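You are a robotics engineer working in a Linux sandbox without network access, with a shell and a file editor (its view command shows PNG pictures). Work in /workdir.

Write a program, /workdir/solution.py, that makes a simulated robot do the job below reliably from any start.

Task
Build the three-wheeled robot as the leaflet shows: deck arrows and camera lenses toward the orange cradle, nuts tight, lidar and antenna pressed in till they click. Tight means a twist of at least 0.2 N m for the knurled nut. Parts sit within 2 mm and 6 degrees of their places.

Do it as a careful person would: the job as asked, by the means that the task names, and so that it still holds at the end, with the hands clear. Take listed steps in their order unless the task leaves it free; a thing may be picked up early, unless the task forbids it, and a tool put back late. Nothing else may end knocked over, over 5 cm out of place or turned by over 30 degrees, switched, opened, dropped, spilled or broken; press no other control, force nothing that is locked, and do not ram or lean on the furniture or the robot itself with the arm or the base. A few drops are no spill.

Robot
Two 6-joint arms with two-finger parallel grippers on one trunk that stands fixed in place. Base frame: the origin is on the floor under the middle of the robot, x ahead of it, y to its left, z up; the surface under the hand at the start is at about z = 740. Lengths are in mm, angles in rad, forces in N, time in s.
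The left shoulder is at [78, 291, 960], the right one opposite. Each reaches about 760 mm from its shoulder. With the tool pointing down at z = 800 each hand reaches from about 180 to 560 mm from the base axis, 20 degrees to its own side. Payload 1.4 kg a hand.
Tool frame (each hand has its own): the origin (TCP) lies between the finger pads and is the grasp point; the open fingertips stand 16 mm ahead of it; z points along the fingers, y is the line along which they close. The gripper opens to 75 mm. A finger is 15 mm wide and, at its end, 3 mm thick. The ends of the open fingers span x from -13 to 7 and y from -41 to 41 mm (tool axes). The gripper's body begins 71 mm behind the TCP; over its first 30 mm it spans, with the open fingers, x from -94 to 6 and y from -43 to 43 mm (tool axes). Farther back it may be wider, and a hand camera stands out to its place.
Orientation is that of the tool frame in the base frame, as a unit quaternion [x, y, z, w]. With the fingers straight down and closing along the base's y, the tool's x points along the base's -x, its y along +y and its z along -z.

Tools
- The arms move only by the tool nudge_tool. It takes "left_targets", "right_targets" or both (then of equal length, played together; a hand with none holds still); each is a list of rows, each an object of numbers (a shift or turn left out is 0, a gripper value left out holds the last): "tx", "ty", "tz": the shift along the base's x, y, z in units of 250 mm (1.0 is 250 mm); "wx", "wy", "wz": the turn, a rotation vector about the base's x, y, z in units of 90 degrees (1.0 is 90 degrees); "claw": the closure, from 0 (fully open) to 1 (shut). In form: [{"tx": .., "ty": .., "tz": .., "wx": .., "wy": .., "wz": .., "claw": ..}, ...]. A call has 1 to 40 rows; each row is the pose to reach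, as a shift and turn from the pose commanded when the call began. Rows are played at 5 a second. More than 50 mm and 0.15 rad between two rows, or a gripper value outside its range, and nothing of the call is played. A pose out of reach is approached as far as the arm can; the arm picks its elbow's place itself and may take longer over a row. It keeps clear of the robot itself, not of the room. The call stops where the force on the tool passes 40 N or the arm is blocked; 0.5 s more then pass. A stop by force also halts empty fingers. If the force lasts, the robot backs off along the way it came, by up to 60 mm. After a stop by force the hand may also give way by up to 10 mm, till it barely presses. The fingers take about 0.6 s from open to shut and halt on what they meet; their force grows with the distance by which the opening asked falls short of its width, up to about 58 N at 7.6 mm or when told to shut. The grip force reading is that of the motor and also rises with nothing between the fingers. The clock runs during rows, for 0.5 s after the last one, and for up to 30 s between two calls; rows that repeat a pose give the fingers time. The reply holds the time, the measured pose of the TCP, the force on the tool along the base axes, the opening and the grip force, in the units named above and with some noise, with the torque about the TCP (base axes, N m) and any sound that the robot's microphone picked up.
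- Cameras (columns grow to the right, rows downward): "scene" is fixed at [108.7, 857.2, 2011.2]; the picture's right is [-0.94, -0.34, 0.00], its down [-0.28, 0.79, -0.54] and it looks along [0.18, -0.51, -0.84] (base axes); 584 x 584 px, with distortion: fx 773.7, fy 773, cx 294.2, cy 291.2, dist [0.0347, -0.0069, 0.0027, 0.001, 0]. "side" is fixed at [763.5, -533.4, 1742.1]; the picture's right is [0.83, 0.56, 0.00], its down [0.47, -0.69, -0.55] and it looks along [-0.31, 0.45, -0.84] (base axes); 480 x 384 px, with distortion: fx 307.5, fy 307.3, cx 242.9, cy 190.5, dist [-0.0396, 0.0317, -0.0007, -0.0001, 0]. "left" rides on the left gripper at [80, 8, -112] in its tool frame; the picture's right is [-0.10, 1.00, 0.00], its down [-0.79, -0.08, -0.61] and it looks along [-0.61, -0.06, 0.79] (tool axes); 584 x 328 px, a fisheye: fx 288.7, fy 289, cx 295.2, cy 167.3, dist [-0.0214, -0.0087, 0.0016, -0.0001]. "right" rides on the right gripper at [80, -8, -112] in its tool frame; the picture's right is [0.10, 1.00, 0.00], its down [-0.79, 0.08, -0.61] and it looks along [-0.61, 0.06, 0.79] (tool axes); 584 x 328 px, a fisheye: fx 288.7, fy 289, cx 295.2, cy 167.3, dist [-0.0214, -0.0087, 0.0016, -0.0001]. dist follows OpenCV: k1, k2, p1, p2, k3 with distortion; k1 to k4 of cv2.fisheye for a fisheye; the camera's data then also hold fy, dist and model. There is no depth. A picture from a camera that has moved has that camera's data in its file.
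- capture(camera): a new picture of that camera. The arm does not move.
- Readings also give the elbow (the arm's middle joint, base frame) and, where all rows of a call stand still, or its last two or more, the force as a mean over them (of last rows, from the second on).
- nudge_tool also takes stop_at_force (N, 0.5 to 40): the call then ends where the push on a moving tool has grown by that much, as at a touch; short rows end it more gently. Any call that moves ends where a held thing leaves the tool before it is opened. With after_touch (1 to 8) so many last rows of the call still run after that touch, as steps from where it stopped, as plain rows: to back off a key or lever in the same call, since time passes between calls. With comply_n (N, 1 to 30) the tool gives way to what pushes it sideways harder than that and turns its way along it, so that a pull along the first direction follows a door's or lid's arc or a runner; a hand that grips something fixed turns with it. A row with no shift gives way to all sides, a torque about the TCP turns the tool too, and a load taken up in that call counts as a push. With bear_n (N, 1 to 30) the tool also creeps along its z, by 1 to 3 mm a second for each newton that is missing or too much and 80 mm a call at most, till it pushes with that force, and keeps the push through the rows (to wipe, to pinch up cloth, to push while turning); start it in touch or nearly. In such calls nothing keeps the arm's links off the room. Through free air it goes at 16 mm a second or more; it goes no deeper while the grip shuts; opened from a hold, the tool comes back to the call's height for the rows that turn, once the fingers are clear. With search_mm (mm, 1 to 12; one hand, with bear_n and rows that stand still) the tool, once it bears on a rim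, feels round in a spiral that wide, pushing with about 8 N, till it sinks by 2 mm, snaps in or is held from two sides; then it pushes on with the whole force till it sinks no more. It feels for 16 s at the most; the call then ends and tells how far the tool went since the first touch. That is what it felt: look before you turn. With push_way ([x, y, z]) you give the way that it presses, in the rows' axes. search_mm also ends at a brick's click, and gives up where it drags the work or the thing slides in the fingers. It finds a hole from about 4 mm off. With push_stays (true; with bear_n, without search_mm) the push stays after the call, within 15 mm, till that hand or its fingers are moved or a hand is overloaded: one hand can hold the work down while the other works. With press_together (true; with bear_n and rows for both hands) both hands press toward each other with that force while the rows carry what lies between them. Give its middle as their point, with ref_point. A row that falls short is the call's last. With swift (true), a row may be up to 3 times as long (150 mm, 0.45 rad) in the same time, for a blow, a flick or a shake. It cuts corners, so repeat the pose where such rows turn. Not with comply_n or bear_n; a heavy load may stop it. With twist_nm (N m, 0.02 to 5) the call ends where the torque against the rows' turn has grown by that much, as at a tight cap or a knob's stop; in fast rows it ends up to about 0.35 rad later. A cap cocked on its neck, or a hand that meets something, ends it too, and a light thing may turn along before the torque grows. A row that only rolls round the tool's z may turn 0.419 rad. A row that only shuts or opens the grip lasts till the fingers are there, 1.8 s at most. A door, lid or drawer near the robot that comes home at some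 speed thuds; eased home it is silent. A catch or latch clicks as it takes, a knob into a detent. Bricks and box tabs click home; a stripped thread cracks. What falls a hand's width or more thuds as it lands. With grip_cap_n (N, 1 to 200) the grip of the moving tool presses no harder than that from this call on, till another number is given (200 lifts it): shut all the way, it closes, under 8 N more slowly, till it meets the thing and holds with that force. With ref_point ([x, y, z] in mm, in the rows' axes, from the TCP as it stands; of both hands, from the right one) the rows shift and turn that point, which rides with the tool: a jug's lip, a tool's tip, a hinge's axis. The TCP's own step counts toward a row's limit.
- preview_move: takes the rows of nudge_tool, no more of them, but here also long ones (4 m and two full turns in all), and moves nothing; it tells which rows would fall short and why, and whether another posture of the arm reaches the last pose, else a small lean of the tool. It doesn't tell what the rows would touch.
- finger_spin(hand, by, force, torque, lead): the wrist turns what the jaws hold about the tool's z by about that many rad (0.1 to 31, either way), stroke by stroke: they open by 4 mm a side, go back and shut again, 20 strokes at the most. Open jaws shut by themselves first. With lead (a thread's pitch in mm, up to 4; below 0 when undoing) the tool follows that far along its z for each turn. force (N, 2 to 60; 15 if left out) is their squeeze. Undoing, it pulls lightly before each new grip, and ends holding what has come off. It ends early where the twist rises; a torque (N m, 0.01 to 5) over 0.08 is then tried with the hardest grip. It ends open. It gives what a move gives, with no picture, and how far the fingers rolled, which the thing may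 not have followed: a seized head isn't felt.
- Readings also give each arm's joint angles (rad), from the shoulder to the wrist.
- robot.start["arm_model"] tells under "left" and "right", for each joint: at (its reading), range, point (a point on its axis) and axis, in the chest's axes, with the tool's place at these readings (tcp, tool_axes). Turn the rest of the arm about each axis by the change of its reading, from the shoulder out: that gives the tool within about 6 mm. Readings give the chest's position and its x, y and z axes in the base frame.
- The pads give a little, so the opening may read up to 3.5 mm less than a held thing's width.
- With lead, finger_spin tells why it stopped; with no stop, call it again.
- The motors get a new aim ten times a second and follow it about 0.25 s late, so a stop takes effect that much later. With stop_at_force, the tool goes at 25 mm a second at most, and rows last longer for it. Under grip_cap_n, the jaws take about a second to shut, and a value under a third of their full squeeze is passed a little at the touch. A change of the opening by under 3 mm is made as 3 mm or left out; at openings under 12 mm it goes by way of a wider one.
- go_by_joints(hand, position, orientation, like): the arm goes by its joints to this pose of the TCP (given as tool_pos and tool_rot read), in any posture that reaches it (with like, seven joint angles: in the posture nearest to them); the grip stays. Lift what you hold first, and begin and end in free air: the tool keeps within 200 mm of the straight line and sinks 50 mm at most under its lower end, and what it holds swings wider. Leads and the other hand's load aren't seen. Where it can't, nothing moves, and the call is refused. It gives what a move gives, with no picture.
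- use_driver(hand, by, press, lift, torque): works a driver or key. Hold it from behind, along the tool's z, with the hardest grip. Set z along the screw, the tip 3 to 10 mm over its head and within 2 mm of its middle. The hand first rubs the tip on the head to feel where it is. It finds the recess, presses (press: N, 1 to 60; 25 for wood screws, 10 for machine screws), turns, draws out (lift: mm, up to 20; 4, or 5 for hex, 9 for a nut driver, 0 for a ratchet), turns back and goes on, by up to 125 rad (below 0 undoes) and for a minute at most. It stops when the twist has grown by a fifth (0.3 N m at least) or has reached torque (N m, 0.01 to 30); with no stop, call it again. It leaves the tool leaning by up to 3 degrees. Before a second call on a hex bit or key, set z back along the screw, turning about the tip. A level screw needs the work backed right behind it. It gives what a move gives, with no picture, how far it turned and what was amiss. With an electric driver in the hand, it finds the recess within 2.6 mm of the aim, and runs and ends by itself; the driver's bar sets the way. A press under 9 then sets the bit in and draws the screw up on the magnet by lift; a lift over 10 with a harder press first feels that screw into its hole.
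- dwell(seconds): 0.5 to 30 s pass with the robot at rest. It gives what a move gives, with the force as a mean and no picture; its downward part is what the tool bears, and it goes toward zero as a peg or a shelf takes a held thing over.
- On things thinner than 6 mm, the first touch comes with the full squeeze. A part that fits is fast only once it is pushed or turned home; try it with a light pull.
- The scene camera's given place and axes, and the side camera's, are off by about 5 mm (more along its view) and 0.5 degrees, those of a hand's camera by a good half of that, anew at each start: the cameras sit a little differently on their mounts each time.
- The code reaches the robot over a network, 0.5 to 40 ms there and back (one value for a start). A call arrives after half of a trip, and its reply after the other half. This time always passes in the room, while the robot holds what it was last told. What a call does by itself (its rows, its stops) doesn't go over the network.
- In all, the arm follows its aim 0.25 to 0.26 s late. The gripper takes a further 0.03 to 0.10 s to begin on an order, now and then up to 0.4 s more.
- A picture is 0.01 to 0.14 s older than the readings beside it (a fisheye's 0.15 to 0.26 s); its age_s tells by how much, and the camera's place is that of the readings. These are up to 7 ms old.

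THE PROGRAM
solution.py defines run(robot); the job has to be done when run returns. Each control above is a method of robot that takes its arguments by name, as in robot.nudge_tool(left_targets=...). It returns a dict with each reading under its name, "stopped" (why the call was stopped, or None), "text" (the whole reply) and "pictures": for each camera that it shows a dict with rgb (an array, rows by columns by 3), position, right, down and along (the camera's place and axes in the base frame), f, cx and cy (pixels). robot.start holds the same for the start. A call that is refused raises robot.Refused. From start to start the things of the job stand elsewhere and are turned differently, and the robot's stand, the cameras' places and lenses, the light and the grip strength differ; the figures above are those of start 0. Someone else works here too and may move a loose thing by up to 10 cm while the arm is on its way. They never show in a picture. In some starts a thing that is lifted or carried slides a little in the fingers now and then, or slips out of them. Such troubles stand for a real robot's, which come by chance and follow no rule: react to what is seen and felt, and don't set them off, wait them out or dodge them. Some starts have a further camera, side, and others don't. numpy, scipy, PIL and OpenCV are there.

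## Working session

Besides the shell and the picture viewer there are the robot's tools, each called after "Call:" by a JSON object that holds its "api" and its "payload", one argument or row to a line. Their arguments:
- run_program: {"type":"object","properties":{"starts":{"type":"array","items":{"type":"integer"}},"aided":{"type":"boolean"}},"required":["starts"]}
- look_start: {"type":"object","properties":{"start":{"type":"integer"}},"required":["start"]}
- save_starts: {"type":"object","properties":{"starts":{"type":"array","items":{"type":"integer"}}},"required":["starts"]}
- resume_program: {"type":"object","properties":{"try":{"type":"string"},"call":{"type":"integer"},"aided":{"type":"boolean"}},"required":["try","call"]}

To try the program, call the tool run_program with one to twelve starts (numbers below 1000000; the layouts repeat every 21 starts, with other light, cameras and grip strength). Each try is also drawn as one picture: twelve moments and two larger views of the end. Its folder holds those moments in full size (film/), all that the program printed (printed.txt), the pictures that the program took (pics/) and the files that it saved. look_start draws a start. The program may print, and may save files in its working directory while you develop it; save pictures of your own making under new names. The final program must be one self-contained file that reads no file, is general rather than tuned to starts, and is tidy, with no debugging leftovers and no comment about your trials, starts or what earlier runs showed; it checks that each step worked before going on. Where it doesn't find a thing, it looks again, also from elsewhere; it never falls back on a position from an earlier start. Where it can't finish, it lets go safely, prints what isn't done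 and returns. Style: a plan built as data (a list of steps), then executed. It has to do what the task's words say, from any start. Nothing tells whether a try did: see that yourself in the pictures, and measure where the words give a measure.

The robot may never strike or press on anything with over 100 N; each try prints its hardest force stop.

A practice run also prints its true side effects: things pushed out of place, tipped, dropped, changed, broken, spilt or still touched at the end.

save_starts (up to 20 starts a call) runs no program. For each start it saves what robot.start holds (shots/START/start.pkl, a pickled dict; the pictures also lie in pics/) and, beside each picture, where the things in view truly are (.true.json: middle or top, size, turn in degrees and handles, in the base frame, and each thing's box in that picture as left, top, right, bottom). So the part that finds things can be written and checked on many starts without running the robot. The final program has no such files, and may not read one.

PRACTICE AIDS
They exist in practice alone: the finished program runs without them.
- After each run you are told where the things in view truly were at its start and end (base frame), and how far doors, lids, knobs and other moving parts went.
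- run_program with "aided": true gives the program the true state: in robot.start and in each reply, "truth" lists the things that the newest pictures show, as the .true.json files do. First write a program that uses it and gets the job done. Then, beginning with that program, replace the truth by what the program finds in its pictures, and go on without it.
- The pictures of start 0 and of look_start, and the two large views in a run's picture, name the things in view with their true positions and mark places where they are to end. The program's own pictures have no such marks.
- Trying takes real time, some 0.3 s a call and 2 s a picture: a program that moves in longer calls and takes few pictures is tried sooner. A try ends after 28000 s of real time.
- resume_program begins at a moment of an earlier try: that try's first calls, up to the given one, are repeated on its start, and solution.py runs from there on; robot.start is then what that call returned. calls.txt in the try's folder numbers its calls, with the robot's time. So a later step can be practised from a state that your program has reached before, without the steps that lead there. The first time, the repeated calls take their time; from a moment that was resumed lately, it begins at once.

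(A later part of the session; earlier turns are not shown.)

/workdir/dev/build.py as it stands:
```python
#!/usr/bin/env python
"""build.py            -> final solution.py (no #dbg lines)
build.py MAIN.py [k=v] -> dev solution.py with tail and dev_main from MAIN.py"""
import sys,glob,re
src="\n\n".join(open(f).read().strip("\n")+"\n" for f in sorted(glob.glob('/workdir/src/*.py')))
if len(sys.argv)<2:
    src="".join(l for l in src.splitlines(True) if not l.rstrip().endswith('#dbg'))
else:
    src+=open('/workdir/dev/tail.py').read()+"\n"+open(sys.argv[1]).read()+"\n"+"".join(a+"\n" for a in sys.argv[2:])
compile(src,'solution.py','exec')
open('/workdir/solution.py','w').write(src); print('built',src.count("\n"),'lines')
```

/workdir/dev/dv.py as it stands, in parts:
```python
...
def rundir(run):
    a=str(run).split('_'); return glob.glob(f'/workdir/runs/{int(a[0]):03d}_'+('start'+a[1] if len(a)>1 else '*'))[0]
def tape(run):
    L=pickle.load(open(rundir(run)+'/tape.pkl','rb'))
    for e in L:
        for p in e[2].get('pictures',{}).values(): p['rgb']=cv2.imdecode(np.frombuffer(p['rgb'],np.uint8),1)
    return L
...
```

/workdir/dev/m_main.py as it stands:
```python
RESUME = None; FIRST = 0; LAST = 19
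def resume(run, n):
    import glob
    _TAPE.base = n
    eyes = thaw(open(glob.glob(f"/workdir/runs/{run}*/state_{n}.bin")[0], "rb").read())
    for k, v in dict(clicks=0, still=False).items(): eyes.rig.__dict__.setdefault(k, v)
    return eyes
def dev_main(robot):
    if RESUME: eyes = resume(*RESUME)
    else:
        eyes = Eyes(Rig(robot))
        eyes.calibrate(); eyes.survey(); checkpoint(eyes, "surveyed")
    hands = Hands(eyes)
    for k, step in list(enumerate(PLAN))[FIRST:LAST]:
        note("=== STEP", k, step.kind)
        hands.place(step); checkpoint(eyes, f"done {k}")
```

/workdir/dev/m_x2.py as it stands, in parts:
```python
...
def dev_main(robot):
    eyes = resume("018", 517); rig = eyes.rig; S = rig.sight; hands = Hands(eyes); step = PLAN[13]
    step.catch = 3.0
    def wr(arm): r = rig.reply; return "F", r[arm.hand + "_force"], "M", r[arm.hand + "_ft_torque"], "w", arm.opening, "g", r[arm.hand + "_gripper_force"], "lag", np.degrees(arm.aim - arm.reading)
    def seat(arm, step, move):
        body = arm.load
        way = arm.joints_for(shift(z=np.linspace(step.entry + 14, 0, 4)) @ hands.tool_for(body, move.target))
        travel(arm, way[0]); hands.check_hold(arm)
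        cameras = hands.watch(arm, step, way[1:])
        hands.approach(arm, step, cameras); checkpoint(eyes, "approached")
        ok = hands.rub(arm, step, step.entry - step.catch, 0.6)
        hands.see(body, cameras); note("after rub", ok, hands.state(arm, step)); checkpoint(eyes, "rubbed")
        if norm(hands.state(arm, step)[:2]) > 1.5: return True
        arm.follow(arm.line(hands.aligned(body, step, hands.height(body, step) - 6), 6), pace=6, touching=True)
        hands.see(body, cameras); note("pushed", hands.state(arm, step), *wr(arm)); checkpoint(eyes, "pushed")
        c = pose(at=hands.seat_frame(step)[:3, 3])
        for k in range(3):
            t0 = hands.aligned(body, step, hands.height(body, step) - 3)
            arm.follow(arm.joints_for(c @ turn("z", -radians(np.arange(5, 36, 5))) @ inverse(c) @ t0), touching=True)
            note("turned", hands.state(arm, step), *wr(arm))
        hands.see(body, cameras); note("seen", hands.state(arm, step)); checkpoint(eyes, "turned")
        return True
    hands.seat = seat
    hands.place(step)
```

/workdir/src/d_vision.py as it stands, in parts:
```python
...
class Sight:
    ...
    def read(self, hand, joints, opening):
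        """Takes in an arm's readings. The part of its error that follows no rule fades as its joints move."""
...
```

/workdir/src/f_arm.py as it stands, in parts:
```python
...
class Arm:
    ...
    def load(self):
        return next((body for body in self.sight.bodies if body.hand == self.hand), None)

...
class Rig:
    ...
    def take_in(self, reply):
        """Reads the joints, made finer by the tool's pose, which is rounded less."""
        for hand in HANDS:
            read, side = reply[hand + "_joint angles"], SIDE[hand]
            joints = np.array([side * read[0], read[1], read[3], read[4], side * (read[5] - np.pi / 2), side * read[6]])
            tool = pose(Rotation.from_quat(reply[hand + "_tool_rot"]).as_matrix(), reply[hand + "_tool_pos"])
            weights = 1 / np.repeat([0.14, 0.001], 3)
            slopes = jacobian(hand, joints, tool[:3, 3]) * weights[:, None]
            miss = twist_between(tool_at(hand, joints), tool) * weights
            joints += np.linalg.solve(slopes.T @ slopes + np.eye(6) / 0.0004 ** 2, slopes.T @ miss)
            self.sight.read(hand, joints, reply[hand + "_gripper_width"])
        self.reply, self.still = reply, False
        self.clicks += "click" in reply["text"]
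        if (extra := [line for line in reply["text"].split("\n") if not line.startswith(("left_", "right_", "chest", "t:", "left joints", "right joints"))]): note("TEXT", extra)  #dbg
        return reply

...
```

```bash
cd /workdir && cat > tmp/r7.py <<'EOF'
exec(open('/workdir/dev/dv.py').read())
for new,old,base,n in ((14,13,0,55),(15,13,0,41),(16,15,41,71),(17,16,71,138),(18,16,71,138),(19,18,138,517)):
    A=pickle.load(open(rundir(new)+'/tape.pkl','rb'))[0][2]; L=pickle.load(open(rundir(old)+'/tape.pkl','rb')); i=n-base
    while 'left_tool_pos' not in L[i][2]: i-=1
    B=L[i][2]; print(new,old,n,A.get('t'),B['t'],A.get('left_tool_pos'),B['left_tool_pos'],A.get('right_tool_pos'),B['right_tool_pos'])
EOF
python tmp/r7.py; sed -n '41,44p;136,141p;515,519p' runs/018_start14/calls.txt; echo; sed -n '41,44p;136,141p;515,519p' runs/019_start14/calls.txt; echo;  sed -n '38,44p' runs/013_start14/calls.txt
```

```text
14 13 55 126.6 126.6 [347.5, -16.3, 823.2] [347.7, -16.4, 823.2] [344.8, -140.4, 836.8] [344.8, -140.3, 836.7]
15 13 41 76.1 75.5 [296.7, 414.0, 1040.5] [297.0, 414.2, 1040.5] [309.0, -418.8, 1045.6] [308.5, -418.6, 1045.8]
16 15 71 114.9 114.8 [344.5, -17.3, 831.3] [344.2, -17.5, 831.2] [283.9, -111.7, 848.8] [283.8, -111.8, 848.7]
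17 16 138 209.6 209.6 [460.6, 56.2, 826.8] [460.2, 56.0, 826.5] [312.7, -92.7, 830.7] [312.6, -92.5, 830.7]
18 16 138 209.6 209.6 [460.4, 56.0, 826.8] [460.2, 56.0, 826.5] [312.7, -92.7, 830.6] [312.6, -92.5, 830.7]
19 18 517 794.7 817.3 [561.9, 200.3, 1004.6] [329.8, 72.4, 925.3] [420.3, -7.5, 923.8] [426.0, -12.6, 915.8]
41 76.1 s capture
42 82.0 s nudge_tool
43 83.1 s dwell
44 83.1 s capture
136 208.6 s nudge_tool
137 209.6 s dwell
138 209.6 s capture
139 221.6 s nudge_tool
140 225.7 s nudge_tool
141 226.7 s dwell
515 817.3 s dwell
516 817.3 s capture
517 817.5 s capture

41 76.1 s capture
42 82.0 s nudge_tool
43 83.1 s dwell
44 83.1 s capture
136 208.6 s nudge_tool
137 209.6 s dwell
138 209.6 s capture
139 221.6 s nudge_tool
140 225.7 s nudge_tool
141 226.7 s dwell
515 794.5 s dwell
516 794.5 s capture
517 794.7 s capture
518 802.5 s nudge_tool
519 803.5 s dwell

38 72.5 s capture
39 75.5 s nudge_tool
40 75.5 s capture
41 76.1 s capture
42 109.0 s nudge_tool
43 109.0 s capture
44 110.7 s nudge_tool
```

```bash
cd /workdir; sed -i 's/"t:", "left joints"/"t:", "stops so far", "left joints"/' src/f_arm.py && sed -i 's/resume("018", 517)/resume("013", 41)/' dev/m_x2.py && python dev/build.py dev/m_x2.py
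```

```text
built 2206 lines
```

Call:
{"api": "resume_program", "payload": {
  "try": "013_start14",
  "call": 41,
  "aided": true
}}

```text
start 14: the program ran to its end; ended at 146 s after 46 calls; force stops 0; side effects: ov nut2 is still touched; picture: runs/020_start14/film.png
truly, at the start (base frame, mm): drive unit middle [234.0, 364.0, 761.0], turned 76.0 degrees; drive unit middle [471.0, 480.0, 761.0], turned 135.0 degrees; drive unit middle [291.0, 170.0, 771.0], turned 180.0 degrees; short spacer middle [285.0, -45.0, 755.0], turned 93.0 degrees; short spacer middle [311.0, 111.0, 755.0], turned -38.0 degrees; short spacer middle [242.0, -422.0, 761.0], turned 21.0 degrees; long spacer middle [352.0, -408.0, 765.0], turned -141.0 degrees; long spacer middle [352.0, -506.0, 765.0], turned -76.0 degrees; long spacer middle [359.0, -247.0, 765.0], turned -102.0 degrees; lower deck middle [470.0, 215.0, 760.0], turned -90.0 degrees; upper deck middle [470.0, -255.0, 761.0], turned -90.0 degrees; robot battery middle [606.0, 350.0, 755.0], turned 71.0 degrees; robot computer middle [348.0, 308.0, 751.0], turned 92.0 degrees; stereo camera middle [292.0, -389.0, 754.0], turned -100.0 degrees; knurled nut middle [575.0, -485.0, 748.0], turned 81.0 degrees; knurled nut middle [435.0, -371.0, 748.0], turned 6.0 degrees
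truly, at the end (base frame, mm): drive unit middle [234.0, 364.0, 761.0], turned 76.0 degrees; drive unit middle [471.0, 480.0, 761.0], turned 135.0 degrees; drive unit middle [291.0, 170.0, 771.0], turned 180.0 degrees; short spacer middle [285.0, -45.0, 755.0], turned 93.0 degrees; short spacer middle [311.0, 111.0, 755.0], turned -38.0 degrees; short spacer middle [242.0, -422.0, 761.0], turned 21.0 degrees; long spacer middle [352.0, -408.0, 765.0], turned -141.0 degrees; long spacer middle [352.0, -506.0, 765.0], turned -76.0 degrees; long spacer middle [359.0, -247.0, 765.0], turned -102.0 degrees; lower deck middle [470.0, 215.0, 760.0], turned -90.0 degrees; upper deck middle [470.0, -255.0, 761.0], turned -90.0 degrees; robot battery middle [606.0, 350.0, 755.0], turned 71.0 degrees; robot computer middle [348.0, 308.0, 751.0], turned 92.0 degrees; stereo camera middle [292.0, -389.0, 754.0], turned -100.0 degrees; knurled nut middle [575.0, -485.0, 748.0], turned 81.0 degrees; knurled nut middle [492.0, -22.0, 873.0], turned -97.0 degrees
calls 46 pics 12 real 83s in calls 71s
```

```bash
cd /workdir && W=230 ./n "" "pick miss" | head -60
```

```text
/workdir/runs/020_start14
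[41 4s] plan nut direct 2.56 best 2.56 pick 2.44 seat 1.25
[41 4s] move right 26.20 True [488.03 -21.24 858.02] [ -10.57 37.22 107.99 36.89 -11.89 -100.18] [ 33.33 55.31 46.31 67.86 -10.27 -40.55]
[51 17s] gripped 25.70 26.20 49.60
[63 36s] approach [-0.76 -1.52 9.89 2.7 -3.98 -0. ] lean [ 1.91 -3.31 -0. ]
[63 37s] checkpoint approached
[64 38s] rub 0 [-0.8 2.91 5.26 2.37 -3.5 -0. ] swing 7 lag [ 0.48 1.3 -0.83 -0.14 -0.11 0.2 ]
[65 40s] rub 1 [-1.37 -1.63 0.68 2.08 -3.12 -0. ] swing 7.00 lag [-0.31 1.67 -0.95 -0.04 -0.11 0.21]
[66 41s] rub 2 [-1.27 2.79 0.72 2.11 -3.14 -0. ] swing 7.39 lag [ 0.53 1.74 -0.93 -0.02 -0.11 0.22]
[67 42s] rub 3 [-0.84 1.37 -0.19 2.37 -2.77 -0. ] swing 7.82 lag [-0.58 1.48 -0.41 -0.31 0.4 0.27]
[68 44s] rub 4 [-0.88 3.22 -0.59 2.19 -2.59 -0. ] swing 9.46 lag [ 0.86 1.53 0.1 -0.83 0.19 0.21]
[69 46s] rub 5 [-1.09 1.16 -0.47 2.22 -2.55 -0. ] swing 10.92 lag [-0.91 1.99 -0.16 -0.84 0.38 0.27]
[70 48s] rub 6 [-0.55 4.57 -0.58 2.09 -2.65 -0. ] swing 12.29 lag [ 0.98 1.75 -0.01 -0.94 -0.1 0.21]
[71 50s] rub 7 [-0.45 0.83 -0.37 2.69 -2.23 -0. ] swing 13.13 lag [-0.91 1.87 -0.01 -1.07 0.97 0.28]
[72 52s] rub 8 [ 0. 4.54 -0.34 1.65 -2.96 -0. ] swing 13.84 lag [ 0.95 1.82 0.04 -1.13 -0.67 0.22]
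[73 54s] rub 9 [-0.43 0.82 -0.63 2.7 -2.2 -0. ] swing 14.55 lag [-1.06 2.06 -0.39 -1.05 0.98 0.28]
[74 56s] rub 10 [ 1.25 3.46 -5.68 1.6 -2.78 -0. ] swing 15.00 lag [ 1.23 1.14 -0.27 -0.66 -0.62 0.22]
[77 59s] after rub True [ 0.31 0.27 -5.43 1.26 -2.98 0. ]
[77 60s] checkpoint rubbed
[81 67s] pushed [ 0.68 -0.11 -6.91 -0.3 -0.32 0. ] F (-8.00 -5.00 -1.30) M (-0.01 -0.13 -0.12) w 25.70 g 50.40 lag [-0.22 2.22 -2.39 1.83 -1.03 -0.66]
[81 68s] checkpoint pushed
[82 72s] turned [ 1.01 0.36 -6.41 0.32 -0.58 0. ] F (4.90 3.70 2.70) M (-0.07 0.09 0.13) w 25.70 g 50.20 lag [-0.28 -0.76 0.08 -0.65 0.86 1.28]
[83 75s] turned [ 0.5 1.01 -7.03 0.16 -0.18 -0. ] F (-7.50 -5.00 -1.80) M (0.01 -0.03 0.11) w 25.70 g 49.80 lag [-0.36 1.22 -0.9 0.61 0.93 1.16]
[84 77s] turned [ 2.12 2.72 -5.54 1.78 1.05 -0. ] F (-8.20 -12.10 -3.80) M (1.94 -0.22 2.32) w 25.50 g 50.40 lag [ 0.18 1.68 -1.42 3.19 4.62 13.61]
[87 81s] seen [-1.71 -6.87 -7.34 -2. -0.78 0. ]
[87 83s] checkpoint turned
```

```bash
cd /workdir; ls; wc -l src/*.py
```

```text
dev
n
pics
runs
shots
solution.py
src
start0
tmp
   152 src/a_math.py
   135 src/b_shapes.py
   173 src/c_parts.py
   488 src/d_vision.py
   219 src/e_search.py
   201 src/f_arm.py
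   141 src/g_space.py
   131 src/h_eyes.py
   169 src/i_grasps.py
   284 src/j_hands.py
    15 src/k_plan.py
  2108 total
```

```bash
cd /workdir; cat src/j_hands.py src/k_plan.py
```

```text
# ---------------------------------------------------------------- handling

DECKS = ("lower", "upper")


def outline(half_x, half_y, z=0):
    return np.array([(x, y, z) for x in (-half_x, half_x) for y in (-half_y, half_y)])


def circle(radius, z=0, turns=ROUND):
    return carry(turns, [(-radius, 0, z)])[:, 0]


# The points with which a part meets its seat, and how much lower than the last the first of them is held on the way in.
# A part that goes over a stud leans the other way.
FEET = {"drive": (outline(13.5, 17.5, -14.5), 3.6), "battery": (outline(17.6, 35.5), 3.6), "computer": (outline(16.5, 27.6), 3.2),
        "stereo": (outline(11.3, 32.3), 3.2), "lidar": (circle(9), 1.2), "antenna": (circle(3.5), 0.5),
        "short": (circle(3, -15), -0.5), "long": (circle(3, -25), -0.5), "nut": (circle(3), -0.4),
        **{kind: (circle(STUD_OUT, 0, THIRDS), 2.0) for kind in DECKS}}


@dataclass
class Step:
    """One part and its seat: a frame on the base part, and how far above it the part begins to engage."""
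    kind: str
    base: str
    frame: np.ndarray
    entry: float
    drops: tuple = (0,)
    finish: str = "rest"
    catch: float = 3.8


class Hands:
    """Picks parts up, sets them down and seats them."""

    def __init__(self, eyes):
        self.eyes, self.rig, self.sight, self.planner = eyes, eyes.rig, eyes.sight, Planner(eyes.rig)

    def tool_for(self, body, frame):
        """The pose of the tool that puts the part that it holds at this frame."""
        return frame @ inverse(self.sight.belief.values[body])

    def spare(self, arm, body, tool, width, most):
        """The opening that leaves the fingers as much room beside the part as beside all else."""
        openings = np.minimum(width + 2 * np.arange(3.5, most + 0.1, 0.5), OPEN)
        postures, space = arm.joints_for(np.array([backed(tool, height) for height in (0, 12, 25)])), Space(arm, skip=[body])
        room = [min(space.gaps(arm.balls(postures, opening, loaded=False), floor=1).min() + 1.5, (opening - width) / 2)
                for opening in openings]
        return openings[np.argmax(room)]

    def overlap(self, body, tool):
        """How far the fingertips reach down beside the part."""
        skin = carry(self.sight.where(body), body.shape.skin)
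        tips = carry(tool, [(-5, 0, 15), (7, 0, 15)])
        return skin[norm((skin - tips[0])[:, :2], axis=1) < 30, 2].max(initial=0) - tips[:, 2].min()

    def pick(self, body, move):
        arm, sight = move.arm, self.sight

        def goal():
            return sight.where(body) @ move.grasp

        opening = self.spare(arm, body, goal(), move.width, 8)
        travel(arm, arm.joints_for(backed(goal(), HOVER)), opening)
        if not self.eyes.check(self.eyes.shoot(arm.hand), body):
            return False
        spare = (opening - move.width) / 2
        weights = np.diag(1 / np.array([2, min(2, spare / 3), 3, 0.04, 0.06, 0.04])) @ twist_axes(goal()).T
        above = np.clip(self.overlap(body, goal()) + 6, 10, HOVER - 8)
        arm.follow(arm.line(backed(goal(), above)), pace=20)
        if not self.eyes.check(self.eyes.shoot(arm.hand), body):
            return False
        arm.settle(backed(goal(), above), weights, 4)
        arm.follow(arm.line(goal(), 5), pace=10, touching=True)
        note("pick miss", twist_between(arm.tool, goal()) @ twist_axes(goal()) * np.repeat([1, 57.3], 3), "above", above, "opening", opening)  #dbg
        arm.settle(goal(), np.diag(1 / np.array([1.5, 1.2, 1.5, 0.05, 0.07, 0.05])) @ twist_axes(goal()).T, 3, touching=True)
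        note("pick miss", twist_between(arm.tool, goal()) @ twist_axes(goal()) * np.repeat([1, 57.3], 3))  #dbg
        if norm(twist_between(arm.tool, goal())[:3]) > 5:
            raise Trouble(f"the fingers do not get down beside the {KINDS[body.kind].name}")
        arm.relax()
        arm.grip(0)
        note("gripped", arm.opening, move.width, self.rig.reply[arm.hand + "_gripper_force"])  #dbg
        if not -4.5 < arm.opening - move.width < 2.5:
            raise Trouble(f"the fingers do not hold the {KINDS[body.kind].name} as meant")
        sight.attach(body, arm.hand, move.grasp)
        arm.rise(HOVER, pace=15)
        self.check_hold(arm)
        return True

    def check_hold(self, arm):
        """Measures anew how the part sits in the fingers."""
        self.sight.loosen_grip(arm.load, spread(1.5, 0.1, 1.5, 0.3, 3, 0.3))
        if not self.see(arm.load, [arm.hand]):
            note("HOLD not seen")  #dbg
            pass

    def let_go(self, arm, width, rise, cov):
        body = arm.load
        opening = self.spare(arm, body, arm.tool, width, 5)
        arm.relax()
        self.sight.release(body, cov)
        arm.grip(opening)
        arm.rise(max(rise, self.overlap(body, arm.tool) + 8))

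    def set_down(self, arm, frame, width):
        body = arm.load
        travel(arm, arm.joints_for(shift(z=HOVER) @ self.tool_for(body, frame)))
        self.check_hold(arm)
        arm.follow(arm.line(shift(z=6) @ self.tool_for(body, frame)), pace=20)
        arm.follow(arm.line(shift(z=-4) @ self.tool_for(body, frame), 4), pace=5, touching=True)
        note("set down", twist_between(self.sight.where(body), frame) * np.repeat([1, 57.3], 3))  #dbg
        self.let_go(arm, width, HOVER, spread(2, 2, 2, 3, 3, 3))
        self.eyes.check(self.eyes.shoot(arm.hand), body)

    # ---- seating

    def seat_frame(self, step):
        return self.sight.where(self.eyes.parts(step.base)[0]) @ step.frame

    def seat_frames(self, step):
        """All frames at which the part may be let go, and what each costs."""
        turns, drops = KINDS[step.kind].turns, np.array(step.drops)
        return (shift(z=drops)[:, None] @ self.seat_frame(step) @ turns).reshape(-1, 4, 4), np.repeat(drops / 24, len(turns))

    def miss(self, body, step):
        """The twist from the part to its seat, turns that don't matter aside."""
        frame, seat, turns = self.sight.where(body), self.seat_frame(step), KINDS[step.kind].turns
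        if len(turns) < len(ROUND):
            return min((twist_between(frame, goal) for goal in seat @ turns), key=lambda twist: norm(twist[3:]))
        axis = frame[:3, 2] * (np.sign(frame[2, 2]) if len(turns) > len(ROUND) else 1)
        lean = np.cross(axis, seat[:3, 2])
        return np.r_[seat[:3, 3] - frame[:3, 3], unit(lean) * np.arctan2(norm(lean), axis @ seat[:3, 2])]

    def aligned(self, body, step, height, twist=np.zeros(6)):
        """The pose of the tool that holds the part square over its seat, this far up, but for a twist about its foot."""
        seat, foot = twisted(self.sight.where(body), self.miss(body, step)), self.foot(body, step)
        return self.tool_for(body, twisted(shift(z=height) @ seat, twist_at(self.sight.where(body)[:3, 3] - foot) @ twist))

    def foot(self, body, step):
        return self.sight.where(body)[:3, 3] + UP * FEET[step.kind][0][0, 2]

    def height(self, body, step):
        return -self.miss(body, step)[2]

    def lean(self, step, way):
        """The turn that dips the part's leading corner, so that it finds the seat first and stops at its far wall."""
        feet, dip = FEET[step.kind]
        feet = (feet * (1, 1, 0)) @ self.seat_frame(step)[:3, :3].T
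        slope = np.linalg.pinv(feet)[:, (feet @ way).argmax()]
        return np.cross(UP, slope) * dip / np.ptp(feet @ slope)

    def watch(self, arm, step, way):
        """Brings the other hand's camera to where it sees the seat from another side; gives the cameras to look with."""
        other, target = self.rig.other(arm), carry(self.seat_frame(step), (0, 0, step.entry + SHAPES[step.kind].corners[:, 2].min()))
        view = self.sight.where(self.eyes.album[-1])[:3, 2] * (1, 1, 0)
        try:
            space = Space.beside(other, way)
            other.follow(Space.beside(other).route(space.viewpoint(target, 190, 330, 32, unlike=[unit(view)])))
            return arm.hand, other.hand
        except Trouble:
            return arm.hand,

    def see(self, body, cameras):
        """Measures the part that a hand holds with these cameras."""
        pictures = [self.eyes.shoot(camera) for camera in cameras]
        for doubt in (spread(0.4, 0.1, 0.4, 0.3, 1, 0.3), spread(3, 0.5, 3, 2, 6, 2), spread(7, 1, 7, 3, 18, 3)):
            self.sight.loosen_grip(body, doubt)
            shares = [self.sight.fit(picture, body, 0.42) for picture in pictures]
            if 0 not in shares or max(share or 0 for share in shares) > 0.55:
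                return True
        return any(shares)

    def approach(self, arm, step, cameras):
        """Brings the part just over its seat and a little short of it, moving outward last."""
        body, out = arm.load, arm.outward(self.seat_frame(step)[:3, 3])
        lean, level = self.lean(step, out), step.entry + abs(FEET[step.kind][1]) / 2 + 3
        arm.follow(arm.line(self.aligned(body, step, level + 1, np.r_[-6 * out, lean])), pace=10)
        self.see(body, cameras)
        goal = self.aligned(body, step, level, np.r_[-1.5 * out, lean])
        arm.follow(arm.line(goal), pace=6)
        span = norm(FEET[step.kind][0][0, :2]) * (len(KINDS[step.kind].turns) < len(ROUND))
        weights = np.vstack([np.r_[np.cross(UP, out), 0, 0, 0] / 2, np.r_[0, 0, 0, out] / 0.025, np.r_[0, 0, 0, UP] * span / 0.45])
        arm.settle(goal, weights @ twist_at(self.foot(body, step) - arm.tool[:3, 3]), 3, usable=(0, 4, 5))
        note("approach", self.state(arm, step), "lean", np.degrees(lean))  #dbg

    def state(self, arm, step):  #dbg
        m, out = self.miss(arm.load, step), arm.outward(self.seat_frame(step)[:3, 3])  #dbg
        m = -twist_at(self.foot(arm.load, step) - self.sight.where(arm.load)[:3, 3]) @ m  #dbg
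        return np.r_[m[:3] @ out, m[:3] @ np.cross(UP, out), m[2] - step.entry, np.degrees(m[3:])]  #dbg

    def rub(self, arm, step, depth, advance):
        """Rubs the part from side to side under a light push, and outward, till it is down at this height."""
        body, foot = arm.load, self.foot(arm.load, step)
        out, slopes = arm.outward(foot), arm.jacobian(foot)
        side = np.cross(UP, out)
        ways = np.array([np.r_[out, 0, 0, 0], np.r_[side, 0, 0, 0], np.r_[UP, 0, 0, 0], np.r_[0, 0, 0, UP]]) @ slopes
        outward, across, about = np.zeros((3, 6))
        outward[1:3], across[0] = np.linalg.solve(ways[[0, 2], 1:3], (1, 0)), 1 / ways[1, 0]
        about[[0, 5]] = np.linalg.solve(ways[[1, 3]][:, [0, 5]], (0, 1)) * (step.kind in DECKS)

        def off():
            miss = twist_at(self.foot(body, step) - self.sight.where(body)[:3, 3]) @ self.miss(body, step)
            return -miss[:3] @ out, -miss[:3] @ side

        press = arm.bias[1] + arm.drag[1] + radians(0.45)
        aim = arm.reading + arm.bias + slopes[2] * -2 / 1000 / STIFFNESS - off()[1] * across
        aim[2] = min(arm.aim[2], aim[2] - 0.8 * arm.drag[2]) if advance else aim[2]
        swing, last = 7, off()
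        for count in range(24):
            fall = np.clip(self.height(body, step) - step.entry - 0.5, 0, 6) + 1.5 * (self.height(body, step) < step.entry - 1.8)
            aloft = self.height(body, step) > step.entry + 0.5
            press += radians(0.12) * (aloft and count > 0)
            aim[1] = arm.reading[1] + press + fall / -ways[2, 1]
            aim += outward * advance * (np.clip(-2.5 - last[0], 0, 2) + (not aloft))
            arm.send([aim + (-1) ** count * swing * across + (-1) ** (count // 2) * radians(2) * about * (not aloft)], pace=4)
            now = off()
            note("  rub", count, self.state(arm, step), "swing", swing, "lag", np.degrees(arm.aim - arm.reading))  #dbg
            if self.height(body, step) < depth:
                return True
            if now[0] > 3 or not advance and count > 4:
                break
            swing, last = np.clip(swing + 0.4 * (5.5 - abs(now[1] - last[1])) * (count > 0), 4, 15), now
        return False

    def insert(self, arm, step, cameras):
        body = arm.load
        for attempt in range(4):
            self.approach(arm, step, cameras)
            if self.rub(arm, step, step.entry - step.catch, 0.6):
                return
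            self.see(body, cameras); note("missed", self.state(arm, step))  #dbg
            arm.follow(arm.line(shift(z=step.entry + 8 - self.height(body, step)) @ arm.tool), pace=8, touching=True)
            self.see(body, cameras)
        raise Trouble(f"the {KINDS[step.kind].name} does not go into its seat")

    def lower(self, arm, step, height):
        """Slides the part down its seat to this height."""
        body = arm.load
        for attempt in range(4):
            arm.follow(arm.line(self.aligned(body, step, height - 4), 6), pace=8, touching=True)
            note("down", self.state(arm, step), self.height(body, step), "to", height)  #dbg
            if self.height(body, step) < height + 2.5 or self.rub(arm, step, height + 2.5, 0):
                return

    def seat(self, arm, step, move):
        body, drop = arm.load, (move.target - self.seat_frame(step))[2, 3]
        way = arm.joints_for(shift(z=np.linspace(step.entry + 14 - drop, 0, 4)) @ self.tool_for(body, move.target))
        if not np.isfinite(way).all():
            raise Trouble(f"the {KINDS[step.kind].name} is not held so that it reaches its seat")
        travel(arm, way[0])
        self.check_hold(arm)
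        cameras = self.watch(arm, step, way[1:])
        self.insert(arm, step, cameras)
        self.lower(arm, step, drop)
        self.let_go(arm, move.width, max(step.entry + 12 - drop, 30), np.zeros((6, 6)))
        return self.verify(body, step, cameras)

    def verify(self, body, step, cameras):
        """Tells by eye whether the part sits in its seat."""
        sight, base = self.sight, self.eyes.parts(step.base)[0]
        seat = twisted(sight.where(body), self.miss(body, step))
        sight.tie(body, base, seat, spread(1.5, 1.5, 4, 3, 3, 3))
        shares = [sight.fit(self.eyes.shoot(camera), body, 0.4) for camera in cameras]
        miss = self.miss(body, step)
        note("verify", shares, miss * np.repeat([1, 57.3], 3))  #dbg
        body.seated = any(shares) and norm(miss[:3]) < 1.7 and norm(miss[3:]) < radians(4)
        return body.seated

    def place(self, step):
        """Takes a part of the step's kind to its seat, if need be in several moves."""
        for attempt in range(6):
            body = min((body for body in self.eyes.parts(step.kind) if not body.seated),
                       key=lambda body: norm((self.sight.where(body) - self.seat_frame(step))[:3, 3]))
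            move = self.planner.plan(body, *self.seat_frames(step), step.entry + 14, radians(-110) * (step.finish == "screw"))
            note("move", move.arm.hand, move.width, move.final, move.target[:3, 3], np.degrees(move.arm.joints_for(self.sight.where(body) @ move.grasp)), np.degrees(move.arm.joints_for(move.target @ move.grasp)))  #dbg
            self.eyes.keep(0)
            if self.pick(body, move):
                if not move.final:
                    self.set_down(move.arm, move.target, move.width)
                elif self.seat(move.arm, step, move):
                    return
                else:
                    raise Trouble("not seated")
# ---------------------------------------------------------------- the job

PLAN = [
    *(Step("drive", "chassis", third @ shift(78, 0, 45), 11.4) for third in THIRDS),
    *(Step("short", "chassis", third @ shift(-STUD_OUT, 0, 45), 101, (0, 12, 24, 36)) for third in THIRDS),
    Step("lower", "chassis", shift(z=60), 71, (0, 10, 20)),
    Step("computer", "lower", shift(52.1, 0, 4), 7),
    Step("battery", "lower", shift(-8.1, 0, 4), 12),
    *(Step("long", "chassis", third @ shift(-STUD_OUT, 0, 89), 67, (0, 12, 24, 36)) for third in THIRDS),
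    Step("upper", "chassis", shift(z=114), 17),
    *(Step("nut", "chassis", third @ shift(-STUD_OUT, 0, 118), 13, finish="screw") for third in THIRDS),
    Step("antenna", "upper", shift(-30.2, 52, 12.6), 10, finish="press"),
    Step("lidar", "upper", shift(z=8.7), 8.3, finish="press"),
    Step("stereo", "upper", shift(57.9, 0, 4), 7),
]
```

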